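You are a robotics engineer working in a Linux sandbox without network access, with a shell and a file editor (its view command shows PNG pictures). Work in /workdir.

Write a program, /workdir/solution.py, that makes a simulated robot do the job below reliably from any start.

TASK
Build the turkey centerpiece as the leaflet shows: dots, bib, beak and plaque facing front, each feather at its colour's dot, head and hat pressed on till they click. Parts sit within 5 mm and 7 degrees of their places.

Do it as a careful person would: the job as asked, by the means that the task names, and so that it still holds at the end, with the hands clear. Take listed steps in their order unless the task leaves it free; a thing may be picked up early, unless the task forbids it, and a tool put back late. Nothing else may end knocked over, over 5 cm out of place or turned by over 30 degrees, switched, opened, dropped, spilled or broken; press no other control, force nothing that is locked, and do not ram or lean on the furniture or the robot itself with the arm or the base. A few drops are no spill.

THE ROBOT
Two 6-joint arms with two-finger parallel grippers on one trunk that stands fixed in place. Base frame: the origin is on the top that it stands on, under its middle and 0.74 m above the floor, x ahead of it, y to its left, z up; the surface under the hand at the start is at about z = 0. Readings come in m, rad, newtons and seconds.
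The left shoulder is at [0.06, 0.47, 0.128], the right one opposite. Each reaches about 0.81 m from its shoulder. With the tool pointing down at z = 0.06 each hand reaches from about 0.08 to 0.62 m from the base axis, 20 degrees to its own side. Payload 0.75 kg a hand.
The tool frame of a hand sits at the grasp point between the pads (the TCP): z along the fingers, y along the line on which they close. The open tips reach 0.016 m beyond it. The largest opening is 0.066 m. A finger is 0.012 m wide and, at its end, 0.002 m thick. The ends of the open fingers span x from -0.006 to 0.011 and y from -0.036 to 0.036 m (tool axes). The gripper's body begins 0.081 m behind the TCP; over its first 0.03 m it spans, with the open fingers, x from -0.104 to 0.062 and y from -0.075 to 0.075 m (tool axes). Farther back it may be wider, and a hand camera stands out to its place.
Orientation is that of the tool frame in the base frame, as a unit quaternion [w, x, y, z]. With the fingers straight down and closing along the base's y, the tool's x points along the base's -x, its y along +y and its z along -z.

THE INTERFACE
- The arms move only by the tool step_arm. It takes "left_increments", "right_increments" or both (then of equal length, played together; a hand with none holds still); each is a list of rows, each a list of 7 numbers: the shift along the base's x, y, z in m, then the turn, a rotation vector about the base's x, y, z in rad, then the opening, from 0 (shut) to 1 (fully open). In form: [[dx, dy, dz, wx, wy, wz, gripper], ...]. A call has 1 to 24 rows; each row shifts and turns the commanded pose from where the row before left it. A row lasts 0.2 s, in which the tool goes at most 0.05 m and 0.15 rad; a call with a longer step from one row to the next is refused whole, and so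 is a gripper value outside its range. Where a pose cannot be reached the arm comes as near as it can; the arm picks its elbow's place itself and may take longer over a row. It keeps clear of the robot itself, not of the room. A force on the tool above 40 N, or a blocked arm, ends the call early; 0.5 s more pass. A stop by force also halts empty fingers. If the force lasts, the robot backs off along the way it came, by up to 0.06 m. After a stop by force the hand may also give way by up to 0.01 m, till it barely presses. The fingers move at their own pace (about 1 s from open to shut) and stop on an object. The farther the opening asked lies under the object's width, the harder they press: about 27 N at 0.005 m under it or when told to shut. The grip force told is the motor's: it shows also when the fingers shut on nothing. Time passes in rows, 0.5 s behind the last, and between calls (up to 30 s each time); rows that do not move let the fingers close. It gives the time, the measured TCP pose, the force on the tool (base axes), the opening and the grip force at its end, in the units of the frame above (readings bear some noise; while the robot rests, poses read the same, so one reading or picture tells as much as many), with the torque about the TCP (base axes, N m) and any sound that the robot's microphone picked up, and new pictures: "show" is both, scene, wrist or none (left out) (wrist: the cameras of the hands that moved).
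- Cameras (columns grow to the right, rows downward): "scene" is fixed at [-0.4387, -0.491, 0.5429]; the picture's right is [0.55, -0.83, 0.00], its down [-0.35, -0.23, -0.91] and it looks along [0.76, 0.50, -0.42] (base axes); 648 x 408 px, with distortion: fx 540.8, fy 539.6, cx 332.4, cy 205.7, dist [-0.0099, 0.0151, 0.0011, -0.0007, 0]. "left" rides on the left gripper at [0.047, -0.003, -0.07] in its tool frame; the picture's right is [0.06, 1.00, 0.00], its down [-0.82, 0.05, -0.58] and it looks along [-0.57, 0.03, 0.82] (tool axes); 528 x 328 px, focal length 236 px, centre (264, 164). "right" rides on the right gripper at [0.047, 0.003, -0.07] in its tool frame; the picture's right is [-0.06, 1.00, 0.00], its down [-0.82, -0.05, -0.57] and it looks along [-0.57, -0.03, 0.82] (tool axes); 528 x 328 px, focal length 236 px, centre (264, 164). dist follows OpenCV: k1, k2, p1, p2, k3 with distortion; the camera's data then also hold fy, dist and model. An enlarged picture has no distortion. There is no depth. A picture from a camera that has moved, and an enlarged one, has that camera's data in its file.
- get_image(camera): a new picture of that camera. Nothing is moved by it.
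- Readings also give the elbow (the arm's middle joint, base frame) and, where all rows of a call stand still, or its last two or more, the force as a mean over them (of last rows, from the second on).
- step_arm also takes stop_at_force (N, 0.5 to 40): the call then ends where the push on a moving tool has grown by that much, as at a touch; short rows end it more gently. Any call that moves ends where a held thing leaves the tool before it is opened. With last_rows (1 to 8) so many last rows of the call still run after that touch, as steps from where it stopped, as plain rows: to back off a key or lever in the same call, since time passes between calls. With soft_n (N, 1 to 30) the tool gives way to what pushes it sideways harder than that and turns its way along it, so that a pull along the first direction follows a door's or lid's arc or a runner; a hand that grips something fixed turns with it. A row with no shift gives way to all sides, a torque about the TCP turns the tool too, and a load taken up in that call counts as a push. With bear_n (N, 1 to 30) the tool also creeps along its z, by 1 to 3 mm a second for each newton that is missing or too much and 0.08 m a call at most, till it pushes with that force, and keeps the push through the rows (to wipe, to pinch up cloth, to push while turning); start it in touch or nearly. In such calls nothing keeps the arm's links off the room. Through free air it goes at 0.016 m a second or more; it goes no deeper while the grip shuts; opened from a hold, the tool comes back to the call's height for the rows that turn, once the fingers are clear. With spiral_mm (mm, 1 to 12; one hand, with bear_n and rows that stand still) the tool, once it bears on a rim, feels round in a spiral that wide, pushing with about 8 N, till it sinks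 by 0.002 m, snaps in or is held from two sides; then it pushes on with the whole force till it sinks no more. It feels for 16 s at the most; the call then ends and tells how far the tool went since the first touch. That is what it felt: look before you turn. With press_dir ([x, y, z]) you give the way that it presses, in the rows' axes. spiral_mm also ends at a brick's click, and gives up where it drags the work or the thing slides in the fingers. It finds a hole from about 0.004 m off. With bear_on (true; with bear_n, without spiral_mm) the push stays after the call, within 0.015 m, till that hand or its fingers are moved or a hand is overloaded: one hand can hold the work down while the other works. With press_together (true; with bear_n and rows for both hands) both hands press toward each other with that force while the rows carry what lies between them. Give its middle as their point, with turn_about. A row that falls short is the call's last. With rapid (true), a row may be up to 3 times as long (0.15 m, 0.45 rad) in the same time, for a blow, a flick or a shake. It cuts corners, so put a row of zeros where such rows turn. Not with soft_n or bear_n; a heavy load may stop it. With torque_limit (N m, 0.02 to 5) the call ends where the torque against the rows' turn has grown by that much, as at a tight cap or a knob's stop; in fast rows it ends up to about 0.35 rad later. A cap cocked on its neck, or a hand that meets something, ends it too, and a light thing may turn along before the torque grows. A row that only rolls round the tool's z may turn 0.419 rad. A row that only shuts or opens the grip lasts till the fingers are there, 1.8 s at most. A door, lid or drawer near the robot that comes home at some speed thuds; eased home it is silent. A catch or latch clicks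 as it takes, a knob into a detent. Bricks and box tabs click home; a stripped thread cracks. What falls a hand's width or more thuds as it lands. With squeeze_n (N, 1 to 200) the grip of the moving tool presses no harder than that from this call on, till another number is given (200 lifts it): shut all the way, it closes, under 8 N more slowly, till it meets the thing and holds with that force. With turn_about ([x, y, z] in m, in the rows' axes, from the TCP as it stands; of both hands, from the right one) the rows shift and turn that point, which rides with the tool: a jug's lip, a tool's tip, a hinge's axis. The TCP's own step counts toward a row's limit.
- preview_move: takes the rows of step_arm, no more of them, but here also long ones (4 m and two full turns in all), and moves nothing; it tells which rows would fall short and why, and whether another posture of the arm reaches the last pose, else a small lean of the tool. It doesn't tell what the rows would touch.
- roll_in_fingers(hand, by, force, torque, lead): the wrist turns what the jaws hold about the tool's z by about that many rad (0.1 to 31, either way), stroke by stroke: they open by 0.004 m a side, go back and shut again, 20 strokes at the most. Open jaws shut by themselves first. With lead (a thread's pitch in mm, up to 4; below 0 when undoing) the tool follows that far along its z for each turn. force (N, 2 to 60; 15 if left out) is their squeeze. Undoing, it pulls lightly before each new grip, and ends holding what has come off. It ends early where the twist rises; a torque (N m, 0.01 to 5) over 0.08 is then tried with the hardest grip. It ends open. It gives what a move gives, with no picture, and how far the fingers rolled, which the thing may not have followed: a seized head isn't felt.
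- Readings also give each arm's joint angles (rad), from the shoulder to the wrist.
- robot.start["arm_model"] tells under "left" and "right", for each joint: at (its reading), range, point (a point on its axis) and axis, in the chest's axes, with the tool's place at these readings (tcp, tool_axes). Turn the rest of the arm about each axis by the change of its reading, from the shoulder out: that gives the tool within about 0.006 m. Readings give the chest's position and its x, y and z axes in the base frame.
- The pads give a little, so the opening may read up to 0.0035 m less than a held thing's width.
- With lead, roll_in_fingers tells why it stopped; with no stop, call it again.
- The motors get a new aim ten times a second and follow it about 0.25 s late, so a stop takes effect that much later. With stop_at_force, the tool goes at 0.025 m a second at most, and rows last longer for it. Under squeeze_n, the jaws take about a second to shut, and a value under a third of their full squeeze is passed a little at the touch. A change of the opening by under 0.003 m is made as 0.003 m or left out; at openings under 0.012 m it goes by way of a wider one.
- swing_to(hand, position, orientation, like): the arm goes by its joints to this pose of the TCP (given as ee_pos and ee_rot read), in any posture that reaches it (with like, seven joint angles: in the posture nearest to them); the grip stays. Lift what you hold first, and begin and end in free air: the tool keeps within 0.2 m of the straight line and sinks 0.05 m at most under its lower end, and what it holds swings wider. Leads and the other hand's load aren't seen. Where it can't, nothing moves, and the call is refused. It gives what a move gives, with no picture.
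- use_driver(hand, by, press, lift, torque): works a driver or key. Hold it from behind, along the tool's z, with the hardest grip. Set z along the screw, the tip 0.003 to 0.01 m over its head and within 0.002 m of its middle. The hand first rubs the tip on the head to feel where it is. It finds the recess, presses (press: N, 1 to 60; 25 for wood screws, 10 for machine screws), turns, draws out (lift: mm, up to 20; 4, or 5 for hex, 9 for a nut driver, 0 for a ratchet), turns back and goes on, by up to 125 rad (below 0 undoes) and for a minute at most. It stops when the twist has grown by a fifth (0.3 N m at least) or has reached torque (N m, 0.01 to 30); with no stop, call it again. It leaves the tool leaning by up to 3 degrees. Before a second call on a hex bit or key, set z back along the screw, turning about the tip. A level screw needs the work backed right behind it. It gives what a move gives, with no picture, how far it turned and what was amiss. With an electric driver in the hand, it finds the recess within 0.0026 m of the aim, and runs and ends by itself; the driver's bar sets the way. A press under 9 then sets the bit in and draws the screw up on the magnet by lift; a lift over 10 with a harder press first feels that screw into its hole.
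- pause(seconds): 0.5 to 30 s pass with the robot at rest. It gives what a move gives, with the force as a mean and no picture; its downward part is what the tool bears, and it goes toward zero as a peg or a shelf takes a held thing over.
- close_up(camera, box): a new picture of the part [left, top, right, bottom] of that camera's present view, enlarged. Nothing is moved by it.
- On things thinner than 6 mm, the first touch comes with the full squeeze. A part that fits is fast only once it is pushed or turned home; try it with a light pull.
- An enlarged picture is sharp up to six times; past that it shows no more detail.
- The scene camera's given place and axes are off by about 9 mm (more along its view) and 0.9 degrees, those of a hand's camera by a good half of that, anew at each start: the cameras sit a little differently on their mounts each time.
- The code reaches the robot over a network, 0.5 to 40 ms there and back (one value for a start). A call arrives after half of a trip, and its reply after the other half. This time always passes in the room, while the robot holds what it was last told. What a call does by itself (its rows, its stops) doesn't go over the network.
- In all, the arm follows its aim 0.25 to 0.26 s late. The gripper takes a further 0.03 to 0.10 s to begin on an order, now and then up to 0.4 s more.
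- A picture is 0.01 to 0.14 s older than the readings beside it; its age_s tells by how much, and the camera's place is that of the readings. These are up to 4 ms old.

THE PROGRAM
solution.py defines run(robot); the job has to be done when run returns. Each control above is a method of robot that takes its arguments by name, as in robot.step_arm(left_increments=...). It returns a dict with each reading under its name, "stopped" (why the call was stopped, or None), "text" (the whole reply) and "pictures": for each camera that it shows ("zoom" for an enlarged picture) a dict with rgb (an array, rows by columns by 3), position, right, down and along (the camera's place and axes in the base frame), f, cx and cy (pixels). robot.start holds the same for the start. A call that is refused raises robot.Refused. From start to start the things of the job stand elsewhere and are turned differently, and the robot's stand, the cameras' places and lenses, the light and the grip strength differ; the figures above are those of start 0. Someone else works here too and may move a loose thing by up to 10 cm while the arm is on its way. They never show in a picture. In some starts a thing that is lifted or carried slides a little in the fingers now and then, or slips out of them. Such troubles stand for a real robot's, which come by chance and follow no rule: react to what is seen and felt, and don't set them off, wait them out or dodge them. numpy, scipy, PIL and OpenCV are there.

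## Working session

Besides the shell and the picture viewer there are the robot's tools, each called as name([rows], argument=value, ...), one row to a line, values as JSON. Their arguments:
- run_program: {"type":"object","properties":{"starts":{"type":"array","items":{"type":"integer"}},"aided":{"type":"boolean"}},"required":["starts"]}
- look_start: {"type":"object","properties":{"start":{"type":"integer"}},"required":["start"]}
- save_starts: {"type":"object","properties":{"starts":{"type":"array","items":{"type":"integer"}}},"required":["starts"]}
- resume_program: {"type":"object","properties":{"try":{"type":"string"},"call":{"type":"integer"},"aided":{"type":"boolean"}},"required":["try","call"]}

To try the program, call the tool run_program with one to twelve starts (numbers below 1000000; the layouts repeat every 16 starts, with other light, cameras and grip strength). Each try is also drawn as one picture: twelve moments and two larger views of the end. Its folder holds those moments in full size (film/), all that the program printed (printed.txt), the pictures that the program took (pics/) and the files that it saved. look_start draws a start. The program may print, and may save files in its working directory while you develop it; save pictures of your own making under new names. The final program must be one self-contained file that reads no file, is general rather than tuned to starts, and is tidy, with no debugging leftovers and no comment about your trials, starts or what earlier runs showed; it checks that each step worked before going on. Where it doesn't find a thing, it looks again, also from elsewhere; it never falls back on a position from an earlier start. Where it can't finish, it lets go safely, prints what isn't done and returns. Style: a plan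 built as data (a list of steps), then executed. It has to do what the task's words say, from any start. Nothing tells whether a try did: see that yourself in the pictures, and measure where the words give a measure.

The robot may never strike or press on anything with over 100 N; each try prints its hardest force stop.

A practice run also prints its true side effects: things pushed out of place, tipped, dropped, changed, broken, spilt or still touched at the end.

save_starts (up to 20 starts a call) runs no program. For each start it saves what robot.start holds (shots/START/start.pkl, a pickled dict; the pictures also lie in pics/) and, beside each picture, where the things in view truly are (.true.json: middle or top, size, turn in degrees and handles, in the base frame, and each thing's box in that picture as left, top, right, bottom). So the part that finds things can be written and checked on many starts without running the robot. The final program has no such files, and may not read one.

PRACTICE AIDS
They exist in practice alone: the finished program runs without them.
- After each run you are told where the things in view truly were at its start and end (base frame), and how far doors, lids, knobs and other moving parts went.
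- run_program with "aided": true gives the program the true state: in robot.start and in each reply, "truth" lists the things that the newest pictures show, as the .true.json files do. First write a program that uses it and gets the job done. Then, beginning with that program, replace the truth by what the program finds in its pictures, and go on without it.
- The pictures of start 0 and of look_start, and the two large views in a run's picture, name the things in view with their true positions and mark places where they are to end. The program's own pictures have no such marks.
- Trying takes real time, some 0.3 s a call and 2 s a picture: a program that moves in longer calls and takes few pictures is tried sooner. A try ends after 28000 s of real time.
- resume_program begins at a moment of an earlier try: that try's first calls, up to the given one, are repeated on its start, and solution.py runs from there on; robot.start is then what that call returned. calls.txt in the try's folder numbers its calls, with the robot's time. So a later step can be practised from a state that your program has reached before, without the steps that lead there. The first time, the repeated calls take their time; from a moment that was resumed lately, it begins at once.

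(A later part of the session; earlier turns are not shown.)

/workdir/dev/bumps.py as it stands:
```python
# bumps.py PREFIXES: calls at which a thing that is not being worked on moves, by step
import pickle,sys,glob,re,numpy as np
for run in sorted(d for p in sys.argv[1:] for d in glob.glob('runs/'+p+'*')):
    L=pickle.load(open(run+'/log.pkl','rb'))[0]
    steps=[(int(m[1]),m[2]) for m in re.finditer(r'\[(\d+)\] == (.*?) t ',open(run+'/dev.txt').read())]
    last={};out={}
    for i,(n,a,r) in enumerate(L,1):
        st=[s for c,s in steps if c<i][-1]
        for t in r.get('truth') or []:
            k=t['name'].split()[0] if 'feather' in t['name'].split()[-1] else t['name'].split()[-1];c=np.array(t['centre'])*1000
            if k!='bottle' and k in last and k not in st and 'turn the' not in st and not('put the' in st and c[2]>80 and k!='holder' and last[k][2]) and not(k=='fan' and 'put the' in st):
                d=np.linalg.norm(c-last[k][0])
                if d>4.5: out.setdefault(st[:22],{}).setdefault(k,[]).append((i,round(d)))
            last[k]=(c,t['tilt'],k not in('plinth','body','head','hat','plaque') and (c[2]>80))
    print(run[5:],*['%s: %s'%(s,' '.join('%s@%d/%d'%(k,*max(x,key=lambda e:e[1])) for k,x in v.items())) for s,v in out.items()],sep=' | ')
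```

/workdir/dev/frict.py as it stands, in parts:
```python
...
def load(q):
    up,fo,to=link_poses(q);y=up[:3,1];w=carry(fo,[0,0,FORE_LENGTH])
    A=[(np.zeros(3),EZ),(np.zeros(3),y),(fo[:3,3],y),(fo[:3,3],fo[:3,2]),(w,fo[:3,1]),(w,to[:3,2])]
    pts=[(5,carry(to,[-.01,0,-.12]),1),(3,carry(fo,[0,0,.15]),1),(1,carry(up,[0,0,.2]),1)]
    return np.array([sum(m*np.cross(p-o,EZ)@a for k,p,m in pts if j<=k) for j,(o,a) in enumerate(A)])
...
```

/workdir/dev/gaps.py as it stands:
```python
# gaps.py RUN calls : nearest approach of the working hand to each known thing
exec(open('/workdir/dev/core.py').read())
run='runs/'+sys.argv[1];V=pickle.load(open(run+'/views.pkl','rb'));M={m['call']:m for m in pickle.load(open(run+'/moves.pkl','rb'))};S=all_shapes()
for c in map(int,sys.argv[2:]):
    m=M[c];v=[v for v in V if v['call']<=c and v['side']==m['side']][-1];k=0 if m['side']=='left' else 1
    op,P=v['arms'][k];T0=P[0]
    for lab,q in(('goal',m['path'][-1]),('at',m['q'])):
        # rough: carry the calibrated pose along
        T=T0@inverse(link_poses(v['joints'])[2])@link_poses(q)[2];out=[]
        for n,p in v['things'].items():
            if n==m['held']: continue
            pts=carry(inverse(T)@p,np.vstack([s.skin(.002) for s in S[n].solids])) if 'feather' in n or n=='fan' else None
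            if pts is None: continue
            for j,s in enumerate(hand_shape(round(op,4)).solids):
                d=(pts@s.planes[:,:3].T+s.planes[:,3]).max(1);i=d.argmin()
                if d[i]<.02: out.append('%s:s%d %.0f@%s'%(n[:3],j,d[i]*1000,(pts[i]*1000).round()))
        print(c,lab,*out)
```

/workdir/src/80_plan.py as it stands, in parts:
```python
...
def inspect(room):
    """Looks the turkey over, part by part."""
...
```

run_program(starts=[30,31,34,35,36,37,38,39,40,41,45,47], aided=true)

```text
start 30: the program ran to its end; ended at 1393 s after 637 calls; force stops 0; side effects: none; picture: runs/027_start30/film.png
truly, at the start (base frame, m): turkey plinth middle [0.242, 0.034, 0.016], turned 35.0 degrees; tail fan middle [0.469, -0.286, 0.041], turned -80.0 degrees; purple feather middle [0.423, 0.352, 0.066], turned -82.0 degrees; red feather middle [0.338, 0.309, 0.066], turned -82.0 degrees; orange feather middle [0.321, 0.432, 0.066], turned -82.0 degrees; yellow feather middle [0.432, 0.291, 0.066], turned -82.0 degrees; green feather middle [0.347, 0.248, 0.066], turned -82.0 degrees; teal feather middle [0.414, 0.414, 0.066], turned -82.0 degrees; pink feather middle [0.33, 0.37, 0.066], turned -82.0 degrees; turkey body middle [0.465, 0.097, 0.045], turned 55.0 degrees; thanks plaque middle [0.253, -0.287, 0.018], turned -117.0 degrees; turkey head middle [0.347, -0.186, 0.021], turned -80.0 degrees; pilgrim hat middle [0.407, -0.357, 0.014], turned -84.0 degrees; feather holder middle [0.379, 0.346, 0.013], turned -82.0 degrees; turkey leaflet middle [0.682, 0.333, 0.133], turned -84.0 degrees
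truly, at the end (base frame, m): turkey plinth middle [0.309, 0.044, 0.016], turned 31.0 degrees; tail fan middle [0.28, 0.092, 0.062], turned 31.0 degrees; purple feather middle [0.201, 0.046, 0.087], turned -149.0 degrees; red feather middle [0.221, 0.057, 0.115], turned -149.0 degrees; orange feather middle [0.247, 0.073, 0.133], turned -149.0 degrees; yellow feather middle [0.282, 0.093, 0.14], turned 31.0 degrees; green feather middle [0.312, 0.111, 0.133], turned 31.0 degrees; teal feather middle [0.338, 0.127, 0.115], turned 31.0 degrees; pink feather middle [0.358, 0.139, 0.087], turned 31.0 degrees; turkey body middle [0.31, 0.042, 0.066], turned 31.0 degrees; thanks plaque middle [0.339, -0.008, 0.039], turned 31.0 degrees; turkey head middle [0.312, 0.038, 0.126], turned 31.0 degrees; pilgrim hat middle [0.31, 0.042, 0.154], turned 158.0 degrees; feather holder middle [0.378, 0.346, 0.013], turned -82.0 degrees
The turkey is built.
OK fan 0.2/0/0 yel 2.2/0/3 gre 2.1/0/3 ora 3.3/0/3 red 2.9/0/3 pur 3.3/0/3 tea 1.8/0/3 pin 2.5/0/3 bod 0.5/0/0 hea 0.6/0/0 hat 0.3/0/0 pla 1.1/0/0

start 31: the program ran to its end; ended at 1528 s after 712 calls; force stops 0; side effects: none; picture: runs/027_start31/film.png
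truly, at the start (base frame, m): turkey plinth middle [0.323, -0.11, 0.016], turned 49.0 degrees; tail fan middle [0.359, -0.391, 0.041], turned -96.0 degrees; purple feather middle [0.373, 0.255, 0.066], turned -55.0 degrees; red feather middle [0.317, 0.178, 0.066], turned -55.0 degrees; orange feather middle [0.246, 0.279, 0.066], turned -55.0 degrees; yellow feather middle [0.409, 0.204, 0.066], turned -55.0 degrees; green feather middle [0.353, 0.127, 0.066], turned -55.0 degrees; teal feather middle [0.338, 0.306, 0.066], turned -55.0 degrees; pink feather middle [0.282, 0.229, 0.066], turned -55.0 degrees; turkey body middle [0.493, -0.372, 0.045], turned 27.0 degrees; thanks plaque middle [0.185, -0.322, 0.018], turned -105.0 degrees; turkey head middle [0.262, -0.4, 0.021], turned -70.0 degrees; pilgrim hat middle [0.302, -0.512, 0.014], turned 167.0 degrees; feather holder middle [0.337, 0.229, 0.013], turned -55.0 degrees
truly, at the end (base frame, m): turkey plinth middle [0.234, 0.011, 0.016], turned 22.0 degrees; tail fan middle [0.213, 0.063, 0.062], turned 23.0 degrees; purple feather middle [0.128, 0.029, 0.087], turned -157.0 degrees; red feather middle [0.15, 0.036, 0.115], turned 23.0 degrees; orange feather middle [0.178, 0.048, 0.133], turned -157.0 degrees; yellow feather middle [0.215, 0.063, 0.14], turned 23.0 degrees; green feather middle [0.247, 0.077, 0.133], turned 23.0 degrees; teal feather middle [0.276, 0.089, 0.115], turned 23.0 degrees; pink feather middle [0.296, 0.098, 0.087], turned 23.0 degrees; turkey body middle [0.235, 0.009, 0.066], turned 23.0 degrees; thanks plaque middle [0.258, -0.044, 0.039], turned 22.0 degrees; turkey head middle [0.237, 0.005, 0.126], turned 23.0 degrees; pilgrim hat middle [0.235, 0.009, 0.154],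 turned -25.0 degrees; yellow tempera bottle middle [0.685, -0.5, 0.071], turned 0.0 degrees
Setback at 'turn the plinth to where both hands reach it': the plinth cannot be brought to a place where it can be worked on.
The turkey is built.
OK fan 0.1/1/0 yel 2.0/1/3 gre 1.8/1/3 ora 3.1/1/3 red 3.0/1/3 pur 3.1/1/3 tea 2.4/1/3 pin 2.3/1/3 bod 0.5/1/0 hea 0.6/1/0 hat 0.3/0/0 pla 1.6/0/0

start 34: the program ran to its end; ended at 2216 s after 941 calls; force stops 0; side effects: none; picture: runs/027_start34/film.png
truly, at the start (base frame, m): turkey plinth middle [0.262, -0.075, 0.016], turned 177.0 degrees; tail fan middle [0.376, -0.269, 0.041], turned -85.0 degrees; purple feather middle [0.371, 0.201, 0.066], turned -118.0 degrees; red feather middle [0.277, 0.216, 0.066], turned -118.0 degrees; orange feather middle [0.336, 0.325, 0.066], turned -118.0 degrees; yellow feather middle [0.341, 0.146, 0.066], turned -118.0 degrees; green feather middle [0.247, 0.162, 0.066], turned -118.0 degrees; teal feather middle [0.4, 0.255, 0.066], turned -118.0 degrees; pink feather middle [0.306, 0.271, 0.066], turned -118.0 degrees; turkey body middle [0.524, -0.294, 0.045], turned 156.0 degrees; turkey head middle [0.265, -0.228, 0.021], turned -22.0 degrees; pilgrim hat middle [0.268, -0.367, 0.014], turned 84.0 degrees; feather holder middle [0.331, 0.222, 0.013], turned -118.0 degrees; turkey leaflet middle [0.621, 0.215, 0.133], turned -88.0 degrees
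truly, at the end (base frame, m): turkey plinth middle [0.226, -0.025, 0.016], turned 24.0 degrees; tail fan middle [0.203, 0.026, 0.062], turned 24.0 degrees; purple feather middle [0.12, -0.01, 0.087], turned -156.0 degrees; red feather middle [0.14, -0.001, 0.115], turned -156.0 degrees; orange feather middle [0.168, 0.011, 0.133], turned -156.0 degrees; yellow feather middle [0.205, 0.027, 0.14], turned 24.0 degrees; green feather middle [0.237, 0.042, 0.133], turned 24.0 degrees; teal feather middle [0.265, 0.054, 0.115], turned 24.0 degrees; pink feather middle [0.286, 0.064, 0.087], turned 24.0 degrees; turkey body middle [0.227, -0.027, 0.066], turned 24.0 degrees; thanks plaque middle [0.25, -0.079, 0.039], turned 24.0 degrees; turkey head middle [0.229, -0.031, 0.126], turned 24.0 degrees; pilgrim hat middle [0.227, -0.027, 0.154], turned -168.0 degrees; yellow tempera bottle middle [0.685, -0.5, 0.071], turned 0.0 degrees
Setback at 'look the turkey over': the fan is gone from its place.
Setback at 'look the turkey over': the fan is nowhere to be seen.
Setback at 'look the turkey over': the fan is nowhere to be seen.
Setback at 'look the turkey over': the fan is nowhere to be seen.
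Setback at 'look the turkey over': the fan is nowhere to be seen.
Setback at 'look the turkey over': the fan is nowhere to be seen.
Not done: look the turkey over
OK fan 0.3/0/0 yel 2.0/0/3 gre 2.4/0/3 ora 3.3/0/3 red 3.1/0/3 pur 2.5/0/3 tea 2.0/0/3 pin 2.7/0/3 bod 0.5/0/0 hea 0.4/0/0 hat 0.3/0/0 pla 0.9/0/0

start 35: the program ran to its end; ended at 1381 s after 619 calls; force stops 0; side effects: none; picture: runs/027_start35/film.png
truly, at the start (base frame, m): turkey plinth middle [0.385, -0.014, 0.016], turned -147.0 degrees; tail fan middle [0.484, -0.274, 0.041], turned -53.0 degrees; purple feather middle [0.335, 0.385, 0.066], turned -88.0 degrees; red feather middle [0.246, 0.351, 0.066], turned -88.0 degrees; orange feather middle [0.242, 0.475, 0.066], turned -88.0 degrees; yellow feather middle [0.337, 0.323, 0.066], turned -88.0 degrees; green feather middle [0.248, 0.289, 0.066], turned -88.0 degrees; teal feather middle [0.333, 0.447, 0.066], turned -88.0 degrees; pink feather middle [0.244, 0.413, 0.066], turned -88.0 degrees; turkey body middle [0.127, 0.042, 0.045], turned 53.0 degrees; thanks plaque middle [0.224, -0.174, 0.018], turned -85.0 degrees; turkey head middle [0.27, -0.331, 0.021], turned -95.0 degrees; pilgrim hat middle [0.383, -0.369, 0.014], turned -119.0 degrees; feather holder middle [0.29, 0.384, 0.013], turned -88.0 degrees; turkey leaflet middle [0.537, 0.367, 0.133], turned -90.0 degrees; yellow tempera bottle middle [0.735, -0.4, 0.071], turned 0.0 degrees
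truly, at the end (base frame, m): turkey plinth middle [0.31, 0.05, 0.016], turned 24.0 degrees; tail fan middle [0.287, 0.101, 0.062], turned 25.0 degrees; purple feather middle [0.204, 0.063, 0.087], turned 25.0 degrees; red feather middle [0.225, 0.072, 0.115], turned -155.0 degrees; orange feather middle [0.253, 0.085, 0.133], turned 25.0 degrees; yellow feather middle [0.289, 0.102, 0.14], turned 25.0 degrees; green feather middle [0.321, 0.117, 0.133], turned 25.0 degrees; teal feather middle [0.348, 0.131, 0.115], turned 25.0 degrees; pink feather middle [0.369, 0.139, 0.087], turned -155.0 degrees; turkey body middle [0.311, 0.048, 0.066], turned 24.0 degrees; thanks plaque middle [0.335, -0.005, 0.039], turned 25.0 degrees; turkey head middle [0.313, 0.044, 0.126], turned 25.0 degrees; pilgrim hat middle [0.311, 0.048, 0.154], turned -38.0 degrees; turkey leaflet middle [0.537, 0.367, 0.133], turned -90.0 degrees; feather holder middle [0.289, 0.383, 0.013], turned -88.0 degrees
The turkey is built.
OK fan 0.3/1/0 yel 2.0/1/3 gre 2.4/1/3 ora 2.9/1/3 red 3.2/1/3 pur 3.2/1/3 tea 3.1/1/3 pin 2.2/1/3 bod 0.5/0/0 hea 0.4/1/0 hat 0.3/0/0 pla 0.6/1/0

start 36: the program ran to its end; ended at 1123 s after 466 calls; force stops 0; side effects: none; picture: runs/027_start36/film.png
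truly, at the start (base frame, m): turkey plinth middle [0.335, 0.112, 0.016], turned 172.0 degrees; tail fan middle [0.481, -0.148, 0.041], turned -102.0 degrees; purple feather middle [0.39, 0.432, 0.066], turned -54.0 degrees; red feather middle [0.335, 0.354, 0.066], turned -54.0 degrees; orange feather middle [0.262, 0.454, 0.066], turned -54.0 degrees; yellow feather middle [0.426, 0.382, 0.066], turned -54.0 degrees; green feather middle [0.371, 0.304, 0.066], turned -54.0 degrees; teal feather middle [0.353, 0.482, 0.066], turned -54.0 degrees; pink feather middle [0.298, 0.404, 0.066], turned -54.0 degrees; turkey body middle [0.062, -0.241, 0.045], turned 121.0 degrees; thanks plaque middle [0.18, -0.232, 0.018], turned -70.0 degrees; turkey head middle [0.416, -0.259, 0.021], turned -114.0 degrees; pilgrim hat middle [0.385, -0.401, 0.014], turned 175.0 degrees; feather holder middle [0.353, 0.405, 0.013], turned -54.0 degrees; turkey leaflet middle [0.646, 0.317, 0.133], turned -92.0 degrees
truly, at the end (base frame, m): turkey plinth middle [0.31, 0.053, 0.016], turned 38.0 degrees; tail fan middle [0.606, -0.651, 0.009], turned 56.0 degrees; purple feather middle [0.39, 0.432, 0.066], turned -54.0 degrees; red feather middle [0.335, 0.354, 0.066], turned -54.0 degrees; orange feather middle [0.262, 0.454, 0.066], turned -54.0 degrees; yellow feather middle [0.426, 0.382, 0.066], turned -54.0 degrees; green feather middle [0.371, 0.304, 0.066], turned -54.0 degrees; teal feather middle [0.353, 0.482, 0.066], turned -54.0 degrees; pink feather middle [0.298, 0.404, 0.066], turned -54.0 degrees; turkey body middle [0.062, -0.241, 0.045], turned 121.0 degrees; thanks plaque middle [0.18, -0.232, 0.018], turned -70.0 degrees; turkey head middle [0.416, -0.259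, 0.021], turned -114.0 degrees; pilgrim hat middle [0.385, -0.401, 0.014], turned 175.0 degrees; feather holder middle [0.353, 0.405, 0.013], turned -54.0 degrees; turkey leaflet middle [0.646, 0.317, 0.133], turned -92.0 degrees
Setback at 'stand the fan in the plinth': the right arm was stopped: stopped in row 17 (right hand): the held thing left the tool; the commanded pose is now the measured one.
Setback at 'stand the fan in the plinth': the fan is nowhere to be seen.
Setback at 'stand the fan in the plinth': the fan is nowhere to be seen.
Setback at 'stand the fan in the plinth': the fan is nowhere to be seen.
Setback at 'stand the fan in the plinth': the fan is nowhere to be seen.
Setback at 'stand the fan in the plinth': the fan is nowhere to be seen.
Not done: stand the fan in the plinth; put the yellow feather in at its dot; put the green feather in at its dot; put the orange feather in at its dot; put the red feather in at its dot; put the purple feather in at its dot; put the teal feather in at its dot; put the pink feather in at its dot; stand the body in the plinth; set the head on; press the head home; set the hat on; press the hat home; stand the plaque in the plinth; look the turkey over
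BAD **fan 819.6/18/90 **yel 330.5/88/0 **gre 208.5/88/-20 **ora 384.7/88/-20 **red 321.4/88/-40 **pur 431.6/88/-60 **tea 348.8/88/-40 **pin 257.6/88/-60 **bod 384.8/83/0 **hea 339.7/-152/0 **hat 479.3/0/0 **pla 291.2/-108/0

start 37: the program ran to its end; ended at 1571 s after 731 calls; force stops 0; side effects: none; picture: runs/027_start37/film.png
truly, at the start (base frame, m): turkey plinth middle [0.275, 0.09, 0.016], turned 163.0 degrees; tail fan middle [0.472, -0.252, 0.041], turned -112.0 degrees; purple feather middle [0.374, 0.336, 0.066], turned -99.0 degrees; red feather middle [0.281, 0.32, 0.066], turned -99.0 degrees; orange feather middle [0.3, 0.442, 0.066], turned -99.0 degrees; yellow feather middle [0.365, 0.275, 0.066], turned -99.0 degrees; green feather middle [0.271, 0.258, 0.066], turned -99.0 degrees; teal feather middle [0.384, 0.397, 0.066], turned -99.0 degrees; pink feather middle [0.291, 0.381, 0.066], turned -99.0 degrees; turkey body middle [0.101, -0.091, 0.045], turned 137.0 degrees; thanks plaque middle [0.279, -0.153, 0.018], turned -86.0 degrees; turkey head middle [0.336, -0.214, 0.021], turned -87.0 degrees; pilgrim hat middle [0.435, -0.417, 0.014], turned 27.0 degrees; feather holder middle [0.33, 0.343, 0.013], turned -99.0 degrees; turkey leaflet middle [0.664, 0.428, 0.133], turned -93.0 degrees
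truly, at the end (base frame, m): turkey plinth middle [0.313, 0.05, 0.016], turned 33.0 degrees; tail fan middle [0.283, 0.097, 0.062], turned 33.0 degrees; purple feather middle [0.206, 0.049, 0.087], turned -147.0 degrees; red feather middle [0.225, 0.061, 0.115], turned -147.0 degrees; orange feather middle [0.251, 0.077, 0.133], turned -147.0 degrees; yellow feather middle [0.285, 0.099, 0.14], turned 33.0 degrees; green feather middle [0.314, 0.118, 0.133], turned 33.0 degrees; teal feather middle [0.34, 0.135, 0.115], turned 33.0 degrees; pink feather middle [0.359, 0.147, 0.087], turned 33.0 degrees; turkey body middle [0.315, 0.049, 0.066], turned 33.0 degrees; thanks plaque middle [0.346, 0.0, 0.039], turned 33.0 degrees; turkey head middle [0.317, 0.045, 0.126], turned 33.0 degrees; pilgrim hat middle [0.315, 0.049, 0.154], turned 65.0 degrees; feather holder middle [0.33, 0.343, 0.013], turned -99.0 degrees; turkey leaflet middle [0.664, 0.428, 0.133], turned -93.0 degrees
The turkey is built.
OK fan 0.5/0/0 yel 3.3/0/3 gre 2.9/0/3 ora 2.3/0/3 red 2.3/0/3 pur 2.4/0/3 tea 3.2/0/3 pin 2.9/0/3 bod 1.3/0/0 hea 0.9/0/0 hat 1.1/0/0 pla 0.5/0/0

start 38: the program ran to its end; ended at 1368 s after 619 calls; force stops 0; side effects: none; picture: runs/027_start38/film.png
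truly, at the start (base frame, m): turkey plinth middle [0.232, -0.06, 0.016], turned 77.0 degrees; tail fan middle [0.467, -0.275, 0.041], turned -121.0 degrees; purple feather middle [0.284, 0.232, 0.066], turned -79.0 degrees; red feather middle [0.202, 0.185, 0.066], turned -79.0 degrees; orange feather middle [0.178, 0.306, 0.066], turned -79.0 degrees; yellow feather middle [0.296, 0.171, 0.066], turned -79.0 degrees; green feather middle [0.214, 0.124, 0.066], turned -79.0 degrees; pink feather middle [0.19, 0.246, 0.066], turned -79.0 degrees; turkey body middle [0.067, -0.124, 0.045], turned 23.0 degrees; thanks plaque middle [0.195, -0.292, 0.018], turned -79.0 degrees; turkey head middle [0.275, -0.402, 0.021], turned -108.0 degrees; pilgrim hat middle [0.392, -0.414, 0.014], turned -21.0 degrees; feather holder middle [0.24, 0.224, 0.013], turned -79.0 degrees; turkey leaflet middle [0.548, 0.352, 0.133], turned -82.0 degrees
truly, at the end (base frame, m): turkey plinth middle [0.222, -0.013, 0.016], turned 20.0 degrees; tail fan middle [0.203, 0.04, 0.062], turned 20.0 degrees; purple feather middle [0.117, 0.008, 0.087], turned -160.0 degrees; red feather middle [0.139, 0.016, 0.115], turned -160.0 degrees; orange feather middle [0.167, 0.026, 0.133], turned -160.0 degrees; yellow feather middle [0.205, 0.04, 0.14], turned 20.0 degrees; green feather middle [0.238, 0.053, 0.133], turned 20.0 degrees; teal feather middle [0.267, 0.063, 0.115], turned 20.0 degrees; pink feather middle [0.288, 0.072, 0.087], turned 20.0 degrees; turkey body middle [0.223, -0.015, 0.066], turned 20.0 degrees; thanks plaque middle [0.242, -0.069, 0.039], turned 20.0 degrees; turkey head middle [0.224, -0.019, 0.126], turned 20.0 degrees; pilgrim hat middle [0.223, -0.015,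 0.154], turned 179.0 degrees; turkey leaflet middle [0.548, 0.352, 0.133], turned -82.0 degrees
The turkey is built.
OK fan 0.4/0/0 yel 2.2/0/3 gre 2.6/0/3 ora 3.3/0/3 red 2.3/0/3 pur 3.0/0/3 tea 2.4/0/3 pin 2.9/0/3 bod 0.6/0/0 hea 0.7/0/0 hat 0.4/0/0 pla 0.6/0/0

start 39: the program ran to its end; ended at 1397 s after 634 calls; force stops 0; side effects: none; picture: runs/027_start39/film.png
truly, at the start (base frame, m): turkey plinth middle [0.359, 0.048, 0.016], turned 80.0 degrees; tail fan middle [0.485, -0.281, 0.041], turned -57.0 degrees; purple feather middle [0.326, 0.332, 0.066], turned -87.0 degrees; red feather middle [0.238, 0.296, 0.066], turned -87.0 degrees; orange feather middle [0.231, 0.419, 0.066], turned -87.0 degrees; yellow feather middle [0.329, 0.27, 0.066], turned -87.0 degrees; green feather middle [0.241, 0.234, 0.066], turned -87.0 degrees; teal feather middle [0.322, 0.394, 0.066], turned -87.0 degrees; pink feather middle [0.234, 0.357, 0.066], turned -87.0 degrees; turkey body middle [0.436, -0.131, 0.045], turned -143.0 degrees; thanks plaque middle [0.097, -0.174, 0.018], turned -94.0 degrees; turkey head middle [0.395, -0.252, 0.021], turned -8.0 degrees; pilgrim hat middle [0.313, -0.361, 0.014], turned -98.0 degrees; feather holder middle [0.281, 0.329, 0.013], turned -87.0 degrees; yellow tempera bottle middle [0.685, -0.45, 0.071], turned 0.0 degrees; brown tempera bottle middle [0.705, -0.54, 0.071], turned 0.0 degrees
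truly, at the end (base frame, m): turkey plinth middle [0.314, 0.046, 0.016], turned 34.0 degrees; tail fan middle [0.283, 0.092, 0.062], turned 34.0 degrees; purple feather middle [0.207, 0.042, 0.087], turned -146.0 degrees; red feather middle [0.226, 0.054, 0.115], turned -146.0 degrees; orange feather middle [0.252, 0.071, 0.133], turned -146.0 degrees; yellow feather middle [0.285, 0.093, 0.14], turned 34.0 degrees; green feather middle [0.314, 0.113, 0.133], turned 34.0 degrees; teal feather middle [0.339, 0.13, 0.115], turned 34.0 degrees; pink feather middle [0.358, 0.143, 0.087], turned 34.0 degrees; turkey body middle [0.316, 0.044, 0.066], turned 34.0 degrees; thanks plaque middle [0.348, -0.005, 0.039], turned 34.0 degrees; turkey head middle [0.318, 0.04, 0.126], turned 34.0 degrees; pilgrim hat middle [0.316, 0.044, 0.154], turned 128.0 degrees; feather holder middle [0.281, 0.33, 0.013], turned -87.0 degrees; turkey leaflet middle [0.62, 0.316, 0.133], turned -88.0 degrees; yellow tempera bottle middle [0.685, -0.45, 0.071], turned 0.0 degrees
The turkey is built.
OK fan 0.5/0/0 yel 2.4/0/3 gre 2.5/0/3 ora 2.5/0/3 red 2.7/0/3 pur 2.6/0/3 tea 1.9/0/3 pin 2.3/0/3 bod 0.9/0/0 hea 0.4/0/0 hat 1.0/0/0 pla 1.3/0/0

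start 40: the program ran to its end; ended at 1337 s after 592 calls; force stops 0; side effects: none; picture: runs/027_start40/film.png
truly, at the start (base frame, m): turkey plinth middle [0.262, 0.149, 0.016], turned 2.0 degrees; tail fan middle [0.365, -0.26, 0.041], turned -80.0 degrees; purple feather middle [0.396, 0.469, 0.066], turned -61.0 degrees; red feather middle [0.332, 0.398, 0.066], turned -61.0 degrees; orange feather middle [0.272, 0.507, 0.066], turned -61.0 degrees; yellow feather middle [0.425, 0.414, 0.066], turned -61.0 degrees; green feather middle [0.362, 0.344, 0.066], turned -61.0 degrees; teal feather middle [0.366, 0.523, 0.066], turned -61.0 degrees; pink feather middle [0.302, 0.452, 0.066], turned -61.0 degrees; turkey body middle [0.49, -0.011, 0.045], turned -4.0 degrees; thanks plaque middle [0.178, -0.153, 0.018], turned -54.0 degrees; turkey head middle [0.267, -0.194, 0.021], turned -114.0 degrees; pilgrim hat middle [0.165, -0.368, 0.014], turned -115.0 degrees; feather holder middle [0.356, 0.447, 0.013], turned -61.0 degrees; turkey leaflet middle [0.626, 0.44, 0.133], turned -78.0 degrees; red tempera bottle middle [0.705, -0.26, 0.071], turned 0.0 degrees
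truly, at the end (base frame, m): turkey plinth middle [0.313, 0.047, 0.016], turned 31.0 degrees; tail fan middle [0.284, 0.095, 0.062], turned 31.0 degrees; purple feather middle [0.206, 0.049, 0.087], turned -149.0 degrees; red feather middle [0.225, 0.06, 0.115], turned -149.0 degrees; orange feather middle [0.252, 0.076, 0.133], turned 31.0 degrees; yellow feather middle [0.286, 0.096, 0.14], turned 31.0 degrees; green feather middle [0.316, 0.114, 0.133], turned 31.0 degrees; teal feather middle [0.342, 0.13, 0.115], turned 31.0 degrees; pink feather middle [0.362, 0.142, 0.087], turned 31.0 degrees; turkey body middle [0.314, 0.046, 0.066], turned 31.0 degrees; thanks plaque middle [0.344, -0.005, 0.039], turned 31.0 degrees; turkey head middle [0.317, 0.042, 0.126], turned 32.0 degrees; pilgrim hat middle [0.314, 0.046, 0.154], turned 47.0 degrees; feather holder middle [0.357, 0.447, 0.013], turned -61.0 degrees; turkey leaflet middle [0.626, 0.44, 0.133], turned -78.0 degrees
The turkey is built.
OK fan 0.2/0/0 yel 2.2/0/3 gre 2.1/0/3 ora 2.3/0/3 red 2.9/0/3 pur 2.4/0/3 tea 1.8/0/3 pin 2.5/0/3 bod 1.1/0/0 hea 1.0/1/0 hat 0.7/0/0 pla 0.6/0/0

start 41: the program ran to its end; ended at 1383 s after 624 calls; force stops 0; side effects: none; picture: runs/027_start41/film.png
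truly, at the start (base frame, m): turkey plinth middle [0.196, -0.021, 0.016], turned 152.0 degrees; tail fan middle [0.46, -0.201, 0.041], turned -126.0 degrees; purple feather middle [0.446, 0.264, 0.066], turned -87.0 degrees; red feather middle [0.358, 0.229, 0.066], turned -87.0 degrees; orange feather middle [0.352, 0.353, 0.066], turned -87.0 degrees; yellow feather middle [0.45, 0.202, 0.066], turned -87.0 degrees; green feather middle [0.361, 0.167, 0.066], turned -87.0 degrees; teal feather middle [0.443, 0.326, 0.066], turned -87.0 degrees; pink feather middle [0.355, 0.291, 0.066], turned -87.0 degrees; turkey body middle [0.192, -0.19, 0.045], turned -78.0 degrees; thanks plaque middle [0.084, -0.301, 0.018], turned -56.0 degrees; pilgrim hat middle [0.298, -0.354, 0.014], turned 129.0 degrees; feather holder middle [0.402, 0.262, 0.013], turned -87.0 degrees; turkey leaflet middle [0.618, 0.199, 0.133], turned -87.0 degrees; red tempera bottle middle [0.705, -0.36, 0.071], turned 0.0 degrees; yellow tempera bottle middle [0.685, -0.45, 0.071], turned 0.0 degrees
truly, at the end (base frame, m): turkey plinth middle [0.252, 0.014, 0.016], turned 24.0 degrees; tail fan middle [0.229, 0.065, 0.062], turned 24.0 degrees; purple feather middle [0.147, 0.028, 0.087], turned -156.0 degrees; red feather middle [0.167, 0.037, 0.115], turned 24.0 degrees; orange feather middle [0.195, 0.05, 0.133], turned 24.0 degrees; yellow feather middle [0.232, 0.066, 0.14], turned 24.0 degrees; green feather middle [0.264, 0.081, 0.133], turned 24.0 degrees; teal feather middle [0.292, 0.093, 0.115], turned 24.0 degrees; pink feather middle [0.312, 0.103, 0.087], turned 24.0 degrees; turkey body middle [0.254, 0.012, 0.066], turned 24.0 degrees; thanks plaque middle [0.277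, -0.04, 0.039], turned 24.0 degrees; turkey head middle [0.256, 0.008, 0.126], turned 24.0 degrees; pilgrim hat middle [0.254, 0.012, 0.154], turned -68.0 degrees; feather holder middle [0.401, 0.262, 0.013], turned -87.0 degrees; yellow tempera bottle middle [0.685, -0.45, 0.071], turned 0.0 degrees
The turkey is built.
OK fan 0.3/0/0 yel 2.9/0/3 gre 3.2/0/3 ora 2.4/0/3 red 2.5/0/3 pur 2.0/0/3 tea 2.8/0/3 pin 2.7/0/3 bod 1.2/0/0 hea 1.3/0/0 hat 1.2/0/0 pla 1.0/0/0

start 45: the program ran to its end; ended at 1359 s after 608 calls; force stops 0; side effects: none; picture: runs/027_start45/film.png
truly, at the start (base frame, m): turkey plinth middle [0.362, -0.168, 0.016], turned -7.0 degrees; tail fan middle [0.382, -0.379, 0.041], turned -93.0 degrees; purple feather middle [0.405, 0.208, 0.066], turned -93.0 degrees; red feather middle [0.313, 0.181, 0.066], turned -93.0 degrees; orange feather middle [0.319, 0.305, 0.066], turned -93.0 degrees; yellow feather middle [0.402, 0.146, 0.066], turned -93.0 degrees; green feather middle [0.31, 0.119, 0.066], turned -93.0 degrees; teal feather middle [0.408, 0.27, 0.066], turned -93.0 degrees; pink feather middle [0.316, 0.243, 0.066], turned -93.0 degrees; turkey body middle [0.231, -0.478, 0.045], turned -168.0 degrees; thanks plaque middle [0.187, -0.289, 0.018], turned -125.0 degrees; turkey head middle [0.249, -0.399, 0.021], turned -93.0 degrees; pilgrim hat middle [0.317, -0.503, 0.014], turned 31.0 degrees; turkey leaflet middle [0.59, 0.329, 0.133], turned -81.0 degrees; feather holder middle [0.36, 0.21, 0.013], turned -93.0 degrees; yellow tempera bottle middle [0.685, -0.5, 0.071], turned 0.0 degrees
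truly, at the end (base frame, m): turkey plinth middle [0.241, -0.031, 0.016], turned 18.0 degrees; tail fan middle [0.223, 0.022, 0.062], turned 19.0 degrees; purple feather middle [0.137, -0.006, 0.087], turned -161.0 degrees; red feather middle [0.159, 0.001, 0.115], turned -161.0 degrees; orange feather middle [0.188, 0.01, 0.133], turned -161.0 degrees; yellow feather middle [0.221, 0.022, 0.14], turned 19.0 degrees; green feather middle [0.259, 0.034, 0.133], turned 19.0 degrees; teal feather middle [0.288, 0.045, 0.115], turned 19.0 degrees; pink feather middle [0.309, 0.052, 0.087], turned 19.0 degrees; turkey body middle [0.242, -0.032, 0.066], turned 18.0 degrees; thanks plaque middle [0.26, -0.087, 0.039], turned 18.0 degrees; turkey head middle [0.243, -0.036, 0.127], turned 18.0 degrees; pilgrim hat middle [0.242, -0.031, 0.155], turned 154.0 degrees; turkey leaflet middle [0.59, 0.329, 0.133], turned -81.0 degrees; yellow tempera bottle middle [0.685, -0.5, 0.071], turned 0.0 degrees
The turkey is built.
OK fan 0.7/1/0 yel 2.8/1/3 gre 2.2/1/3 ora 2.8/1/3 red 2.3/1/3 pur 2.7/1/3 tea 2.9/1/3 pin 2.8/1/3 bod 1.3/0/0 hea 1.7/0/1 hat 2.2/0/1 pla 1.2/0/0

start 47: the program ran to its end; ended at 1379 s after 620 calls; force stops 0; side effects: none; picture: runs/027_start47/film.png
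truly, at the start (base frame, m): turkey plinth middle [0.323, -0.11, 0.016], turned 49.0 degrees; tail fan middle [0.359, -0.391, 0.041], turned -96.0 degrees; purple feather middle [0.373, 0.255, 0.066], turned -55.0 degrees; red feather middle [0.317, 0.178, 0.066], turned -55.0 degrees; orange feather middle [0.246, 0.279, 0.066], turned -55.0 degrees; yellow feather middle [0.409, 0.204, 0.066], turned -55.0 degrees; green feather middle [0.353, 0.127, 0.066], turned -55.0 degrees; teal feather middle [0.338, 0.306, 0.066], turned -55.0 degrees; pink feather middle [0.282, 0.229, 0.066], turned -55.0 degrees; turkey body middle [0.493, -0.372, 0.045], turned 27.0 degrees; thanks plaque middle [0.185, -0.322, 0.018], turned -105.0 degrees; turkey head middle [0.262, -0.4, 0.021], turned -70.0 degrees; pilgrim hat middle [0.302, -0.512, 0.014], turned 167.0 degrees; feather holder middle [0.337, 0.229, 0.013], turned -55.0 degrees; red tempera bottle middle [0.705, -0.41, 0.071], turned 0.0 degrees; turkey leaflet middle [0.654, 0.21, 0.133], turned -92.0 degrees
truly, at the end (base frame, m): turkey plinth middle [0.232, 0.01, 0.016], turned 21.0 degrees; tail fan middle [0.211, 0.062, 0.062], turned 22.0 degrees; purple feather middle [0.127, 0.028, 0.087], turned -158.0 degrees; red feather middle [0.148, 0.036, 0.115], turned -158.0 degrees; orange feather middle [0.176, 0.048, 0.133], turned -158.0 degrees; yellow feather middle [0.213, 0.063, 0.14], turned 22.0 degrees; green feather middle [0.246, 0.076, 0.133], turned 22.0 degrees; teal feather middle [0.274, 0.087, 0.115], turned 22.0 degrees; pink feather middle [0.295, 0.096, 0.087], turned 22.0 degrees; turkey body middle [0.232, 0.008, 0.066], turned 21.0 degrees; thanks plaque middle [0.254, -0.046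, 0.039], turned 21.0 degrees; turkey head middle [0.234, 0.004, 0.126], turned 21.0 degrees; pilgrim hat middle [0.232, 0.008, 0.154], turned 144.0 degrees; yellow tempera bottle middle [0.685, -0.5, 0.071], turned 0.0 degrees; brown tempera bottle middle [0.705, -0.59, 0.071], turned 0.0 degrees
The turkey is built.
OK fan 1.0/1/0 yel 1.4/1/3 gre 1.8/1/3 ora 3.6/1/3 red 3.6/1/3 pur 3.4/1/3 tea 1.3/1/3 pin 2.3/1/3 bod 1.0/0/0 hea 0.7/0/0 hat 0.7/0/0 pla 0.5/0/0
```

```bash
cd /workdir && awk '/== stand the fan/,0' runs/027_start36/dev.txt | cut -c1-150 | head -12; python3 - <<'E'
import pickle,numpy as np,re,glob
np.set_printoptions(precision=0,suppress=True,linewidth=200)
for run,name in(('027_start36','fan'),('023_start7','fan'),('025_start22','body')):
    L=pickle.load(open('runs/%s/log.pkl'%run,'rb'))[0]
    k=[i for i,(n,a,r) in enumerate(L) if r.get('stopped')][0]
    print(run)
    for i in range(k-4,k+5):
        n,a,r=L[i];t=[t for t in r.get('truth') or [] if name in t['name']]
        s=[x[:-11] for x in a if 'incr' in x]
        s=s[0] if s else None
        print(' ',i+1,n[:5],s and (len(a[s+'_increments']),r['t'],(np.array(r[s+'_ee_pos'])*1000).round().tolist(),r[s+'_opening'],r[s+'_grasp_force']),t and (t[0]['centre'],t[0]['tilt']),r.get('heard') or '',(r.get('stopped') or '')[:20])
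E
```

```text
[169] == stand the fan in the plinth t 381 cpu 27
[175]    recheck sup 0.85 [-3.1 -0.1  0.6  0.3  0.  -0.2]
[177]    recheck sup 0.85 [ 0.1 -0.1  0.  -0.   0.1  0. ]
[183]  took fan right lean 0 op 18.1
[186] !! SETBACK in set_down : the right arm was stopped: stopped in row 17 (right hand): the held thing left the tool; the commanded pose is now the 
[192]  identify fan [ 0.4  -0.48] False sup -1.00
[239]  identify fan [ 0.61 -0.58] False sup 0.14
[242]  identify fan [0.36 0.42] False sup -1.00
[242] !! SETBACK in do : the fan is nowhere to be seen
[247]  identify fan [ 0.4  -0.48] False sup -1.00
[274]  identify fan [0.37 0.39] False sup -1.00
[303]  identify fan [ 0.57 -0.58] False sup 0.19
027_start36
  182 step_ (4, 409.3, [479.0, -147.0, 64.0], 0.0352, 0.0) ([0.481, -0.148, 0.041], 0)  
  183 step_ (3, 410.8, [480.0, -147.0, 64.0], 0.0181, 31.6) ([0.482, -0.148, 0.041], 1)  
  184 step_ (7, 412.8, [479.0, -147.0, 91.0], 0.0181, 31.3) ([0.481, -0.148, 0.068], 1)  
  185 step_ (24, 418.2, [432.0, -419.0, 336.0], 0.0181, 32.2) ([0.442, -0.421, 0.312], 28)  
  186 step_ (24, 422.5, [366.0, -462.0, 328.0], 0.0, 24.8) ([0.606, -0.651, 0.009], 90) thud stopped in row 17 (r
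  187 swing None ([0.606, -0.651, 0.009], 90)  
  188 swing None ([0.606, -0.651, 0.009], 90)  
  189 step_ (23, 429.1, [352.0, -545.0, 337.0], 0.0, 24.3) ([0.606, -0.651, 0.009], 90)  
  190 step_ (13, 432.6, [277.0, -425.0, 250.0], 0.0, 25.2) ([0.606, -0.651, 0.009], 90)  
023_start7
  169 step_ (7, 376.2, [486.0, -276.0, 66.0], 0.035, 0.1) ([0.485, -0.281, 0.041], 0)  
  170 step_ (4, 377.5, [484.0, -278.0, 67.0], 0.035, 0.0) ([0.485, -0.281, 0.041], 0)  
  171 step_ (3, 379.0, [485.0, -278.0, 67.0], 0.0181, 28.1) ([0.484, -0.281, 0.041], 1)  
  172 step_ (7, 380.9, [484.0, -277.0, 94.0], 0.018, 27.9) ([0.483, -0.281, 0.068], 0)  
  173 step_ (24, 383.7, [521.0, -222.0, 205.0], 0.0, 22.1) ([0.518, -0.243, 0.041], 0)  stopped in row 6 (ri
  174 swing None ([0.518, -0.243, 0.041], 0)  
  175 swing None ([0.518, -0.243, 0.041], 0)  
  176 step_ (24, 390.7, [351.0, -543.0, 338.0], 0.0, 22.0) ([0.518, -0.243, 0.041], 0)  
  177 step_ (2, 391.6, [350.0, -542.0, 337.0], 0.0, 21.6) ([0.518, -0.243, 0.041], 0)  
025_start22
  445 step_ (8, 1012.4, [67.0, -128.0, 114.0], 0.035, 0.0) ([0.067, -0.124, 0.045], 0)  
  446 close None ([0.067, -0.124, 0.045], 0)  
  447 step_ (6, 1014.2, [67.0, -124.0, 92.0], 0.035, 0.0) ([0.067, -0.124, 0.045], 0)  
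  448 step_ (3, 1015.8, [68.0, -124.0, 92.0], 0.0178, 27.3) ([0.067, -0.124, 0.046], 0)  
  449 step_ (7, 1017.7, [68.0, -124.0, 121.0], 0.0, 21.7) ([0.064, -0.123, 0.045], 0)  stopped in row 6 (ri
  450 swing None ([0.064, -0.123, 0.045], 0)  
  451 swing None ([0.064, -0.123, 0.045], 0)  
  452 step_ (24, 1024.6, [374.0, -362.0, 269.0], 0.0, 21.7) ([0.064, -0.123, 0.045], 0)  
  453 step_ (13, 1027.7, [351.0, -544.0, 337.0], 0.0, 21.4) ([0.064, -0.123, 0.045], 0)  
```

```bash
cd /workdir && awk '/== look the turkey/,0' runs/027_start34/dev.txt | cut -c1-150 | head -14; awk '/== turn the plinth/,/== stand the fan/' runs/027_start31/dev.txt | cut -c1-150 | grep -v recheck; grep -c "" runs/027_start*/printed.txt | tr '\n' ' '; grep -h "OUT\|SETBACK" runs/027_start{30,31,35,37,38,39,40,41,45,47}/dev.txt | cut -c1-130; python3 dev/bumps.py 027 | grep '|' | cut -c1-250
```

```text
[589] == look the turkey over t 1325 cpu 92
[595]    plinth sup 0.74 [ 0.6 -0.5  0.1]
[596]    cmp r sup 0.75 0.53 0.53 [-0.3  0.2  0.1 -0.1 -0.1  0.2] UNCOUNTED
[598]    cmp r sup 0.69 0.44 0.45 [0. 0. 0. 0. 0. 0.] UNCOUNTED
[600]    cmp r sup 0.71 0.43 0.43 [0. 0. 0. 0. 0. 0.] UNCOUNTED
[603]    cmp r sup 0.75 0.39 0.40 [0. 0. 0. 0. 0. 0.] UNCOUNTED
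[606]    cmp r sup 0.69 0.43 0.43 [0. 0. 0. 0. 0. 0.] UNCOUNTED
[606] !! SETBACK in examine : the fan is gone from its place
[612]  identify fan [0.21 0.03] False sup -1.00
[637]  identify fan [0.2  0.05] False sup -1.00
[639]  identify fan [0.31 0.19] False sup -1.00
[667]  identify fan [ 0.17 -0.05] False sup -1.00
[674]  identify fan [0.21 0.03] False sup -1.00
[700]  identify fan [ 0.73 -0.58] False sup 0.08
[149] == turn the plinth to where both hands reach it t 325 cpu 23
[149]  slide 23 [-88.5 122.9 -28. ] to [0.24 0.01]
[159]  took plinth right lean 0 op 33.7
[168]    plinth sup 0.98 [-1.7 -0.7 -0.1]
[168]  slide 4 [ 8.9 -2.5 -0.4] to [0.24 0.01]
[179]  took plinth left lean 0 op 33.7
[187]    plinth sup 0.99 [0.7 0.4 0.2]
[187]  slide 3 [3.5 1.2 0.4] to [0.24 0.01]
[194]  took plinth left lean 0 op 33.7
[202]    plinth sup 0.99 [-0.2  0.2 -0. ]
[202]  slide 3 [3.4 0.9 0.5] to [0.24 0.01]
[210]  took plinth left lean 0 op 33.7
[218]    plinth sup 0.99 [-0.9  0.1  0.1]
[218]  slide 3 [3.8 1.4 0.5] to [0.24 0.01]
[225]  took plinth left lean 0 op 33.7
[233]    plinth sup 0.99 [-0.7 -0.4 -0. ]
[233]  slide 3 [3.5 2.1 0.5] to [0.24 0.01]
[242]  took plinth left lean 0 op 33.7
[250]    plinth sup 0.99 [-0.7  0.3 -0.1]
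[250] !! SETBACK in do : the plinth cannot be brought to a place where it can be worked on
[254]  slide 10 [3.8 1.7 0.5] to [0.24 0.01]
[262]  took plinth left lean 0 op 33.7
[270]    plinth sup 0.87 [ 0.2 -1.1  0.5]
[270] == stand the fan in the plinth t 539 cpu 37
runs/027_start30/printed.txt:2 runs/027_start31/printed.txt:3 runs/027_start34/printed.txt:8 runs/027_start35/printed.txt:2 runs/027_start36/printed.txt:8 runs/027_start37/printed.txt:2 runs/027_start38/printed.txt:2 runs/027_start39/printed.txt:2 runs/027_start40/printed.txt:2 runs/027_start41/printed.txt:2 runs/027_start45/printed.txt:2 runs/027_start47/printed.txt:2 [250] !! SETBACK in do : the plinth cannot be brought to a place where it can be worked on
[225]  insert feather OUT [ 0.4 -2.2 23.4 -0.9 -0.2  0.1] yellow [203, 39, 162] y20.0 t1
[444]  insert body OUT [ 0.7  0.9 12.2  0.6 -0.8 -0.1] body [316, 45, 77] y29.0 t2
[349]  insert feather OUT [-0.9  2.2 23.4  1.  -0.3  0.5] purple [111, 21, 101] y-162.0 t60
```

```bash
cd /workdir && cat > dev/slides.py <<'E'
# slides.py PREFIXES: how far each part was found from where it was gripped, at the first line-up
import sys,glob,re,numpy as np
for run in sorted(d for p in sys.argv[1:] for d in glob.glob('runs/'+p+'*')):
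    out=[];cur=None
    for l in open(run+'/dev.txt'):
        m=re.search(r'took (\w+)',l)
        if m: cur=[m[1],np.zeros(6),l.split(']')[0][1:]]
        m=re.search(r'cmp .*?\[(.*?)\]',l)
        if m and cur: cur[1]+=np.array(m[1].split(),float)
        if cur and ('insert' in l or 'lined' in l):
            e=cur[1]
            if np.linalg.norm(e[:3])>6 or np.linalg.norm(e[3:5])>6: out.append('%s@%s %s'%(cur[0],cur[2],e.round().astype(int).tolist()))
            cur=None
    if out: print(run[5:],*out)
E
python3 dev/slides.py 022 023 024 025 026 027 | cut -c1-260
```

```text
022_start0 yellow@207 [0, 0, -6, 0, 0, 0] purple@380 [-7, -1, -4, 1, 2, 0]
022_start1 teal@457 [18, -1, -1, 0, -10, 0] pink@488 [-6, 2, -4, -1, 5, 0] plaque@690 [6, 0, 3, -1, -1, 0]
022_start13 plaque@588 [-7, -3, 1, -1, 1, 0]
022_start2 fan@166 [-3, 0, -6, 0, 2, 0] orange@263 [3, 2, -7, 0, -1, 0] teal@358 [4, -1, -5, 0, -1, 0] pink@391 [1, -3, -6, 0, 1, 1]
022_start6 head@507 [0, 1, 1, -5, 5, -6]
023_start1 purple@843 [6, 0, -4, -1, -4, 1] hat@1077 [-4, -3, -4, 0, -1, 0]
023_start7 orange@294 [3, 0, -6, 0, 0, 5]
024_start10 red@332 [8, 0, -3, -1, -4, 0] pink@433 [-9, 0, -5, -1, 6, 0]
024_start14 fan@180 [-6, 1, -3, 0, 2, 0] purple@343 [9, 1, -9, -1, -4, 0]
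024_start8 orange@290 [3, -1, -11, 0, -2, 0]
025_start22 orange@284 [8, 0, -2, 0, -3, 0]
025_start26 orange@271 [-6, -1, -6, 1, 2, 1] pink@402 [-8, 2, -6, -1, 4, 0]
027_start34 orange@271 [6, 2, -3, 0, -2, 0]
027_start38 yellow@209 [-2, -1, -7, 0, 1, 0] red@322 [5, 1, -5, 0, -1, 1] teal@390 [7, 0, -6, 0, -4, 0]
027_start39 orange@269 [1, 0, -11, 0, 2, 1]
027_start40 purple@340 [6, 0, 1, 0, -4, 1] body@436 [-6, -4, -1, -3, 3, 0]
027_start41 fan@197 [0, 0, -7, 0, 0, 0] yellow@230 [-6, 0, -9, 0, 3, 0] orange@295 [-3, -2, -9, 0, 2, 0] pink@422 [7, -1, -7, 1, -2, 1] hat@542 [-1, -1, -7, -1, 0, -2]
```

```bash
cd /workdir
cat dev/show.py; python3 dev/show.py 027_start34 596,598,600,603
```

```text
# show.py RUN calls [scale]: pictures with the prior (red) and fitted (green) edges
exec(open('/workdir/dev/core.py').read())
S=all_shapes();ims=[];lab=[]
for run,calls in zip(sys.argv[1::2],sys.argv[2::2]):
  V={v.rec['call']:v for v in load_views(run if '/' in run else 'runs/'+run)}
  for c in calls.split(','):
    raw=c.endswith('r');v=V[int(c.rstrip('r'))];im=plain(v);im=np.clip(im*(140/max(np.percentile(im,80),60)),0,255).astype(np.uint8)
    for n,p,cov,fp,fc,sup,cnt in ([] if raw else v.rec['fits'][-3:]):
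        oth=arm_parts(v.rec)+[(S[m],P) for m,P in v.rec['things'].items() if m!=n]
        im=draw(v,[(S[n],fp)],oth,im)
    ims.append(im);lab.append('%s %s '%(c,v.rec['side'][0])+' '.join('%.2f'%f[5] for f in v.rec['fits'][-3:]))
sheet(ims,'/workdir/pics/a.png',cols=3,scale=1,labels=lab)
```

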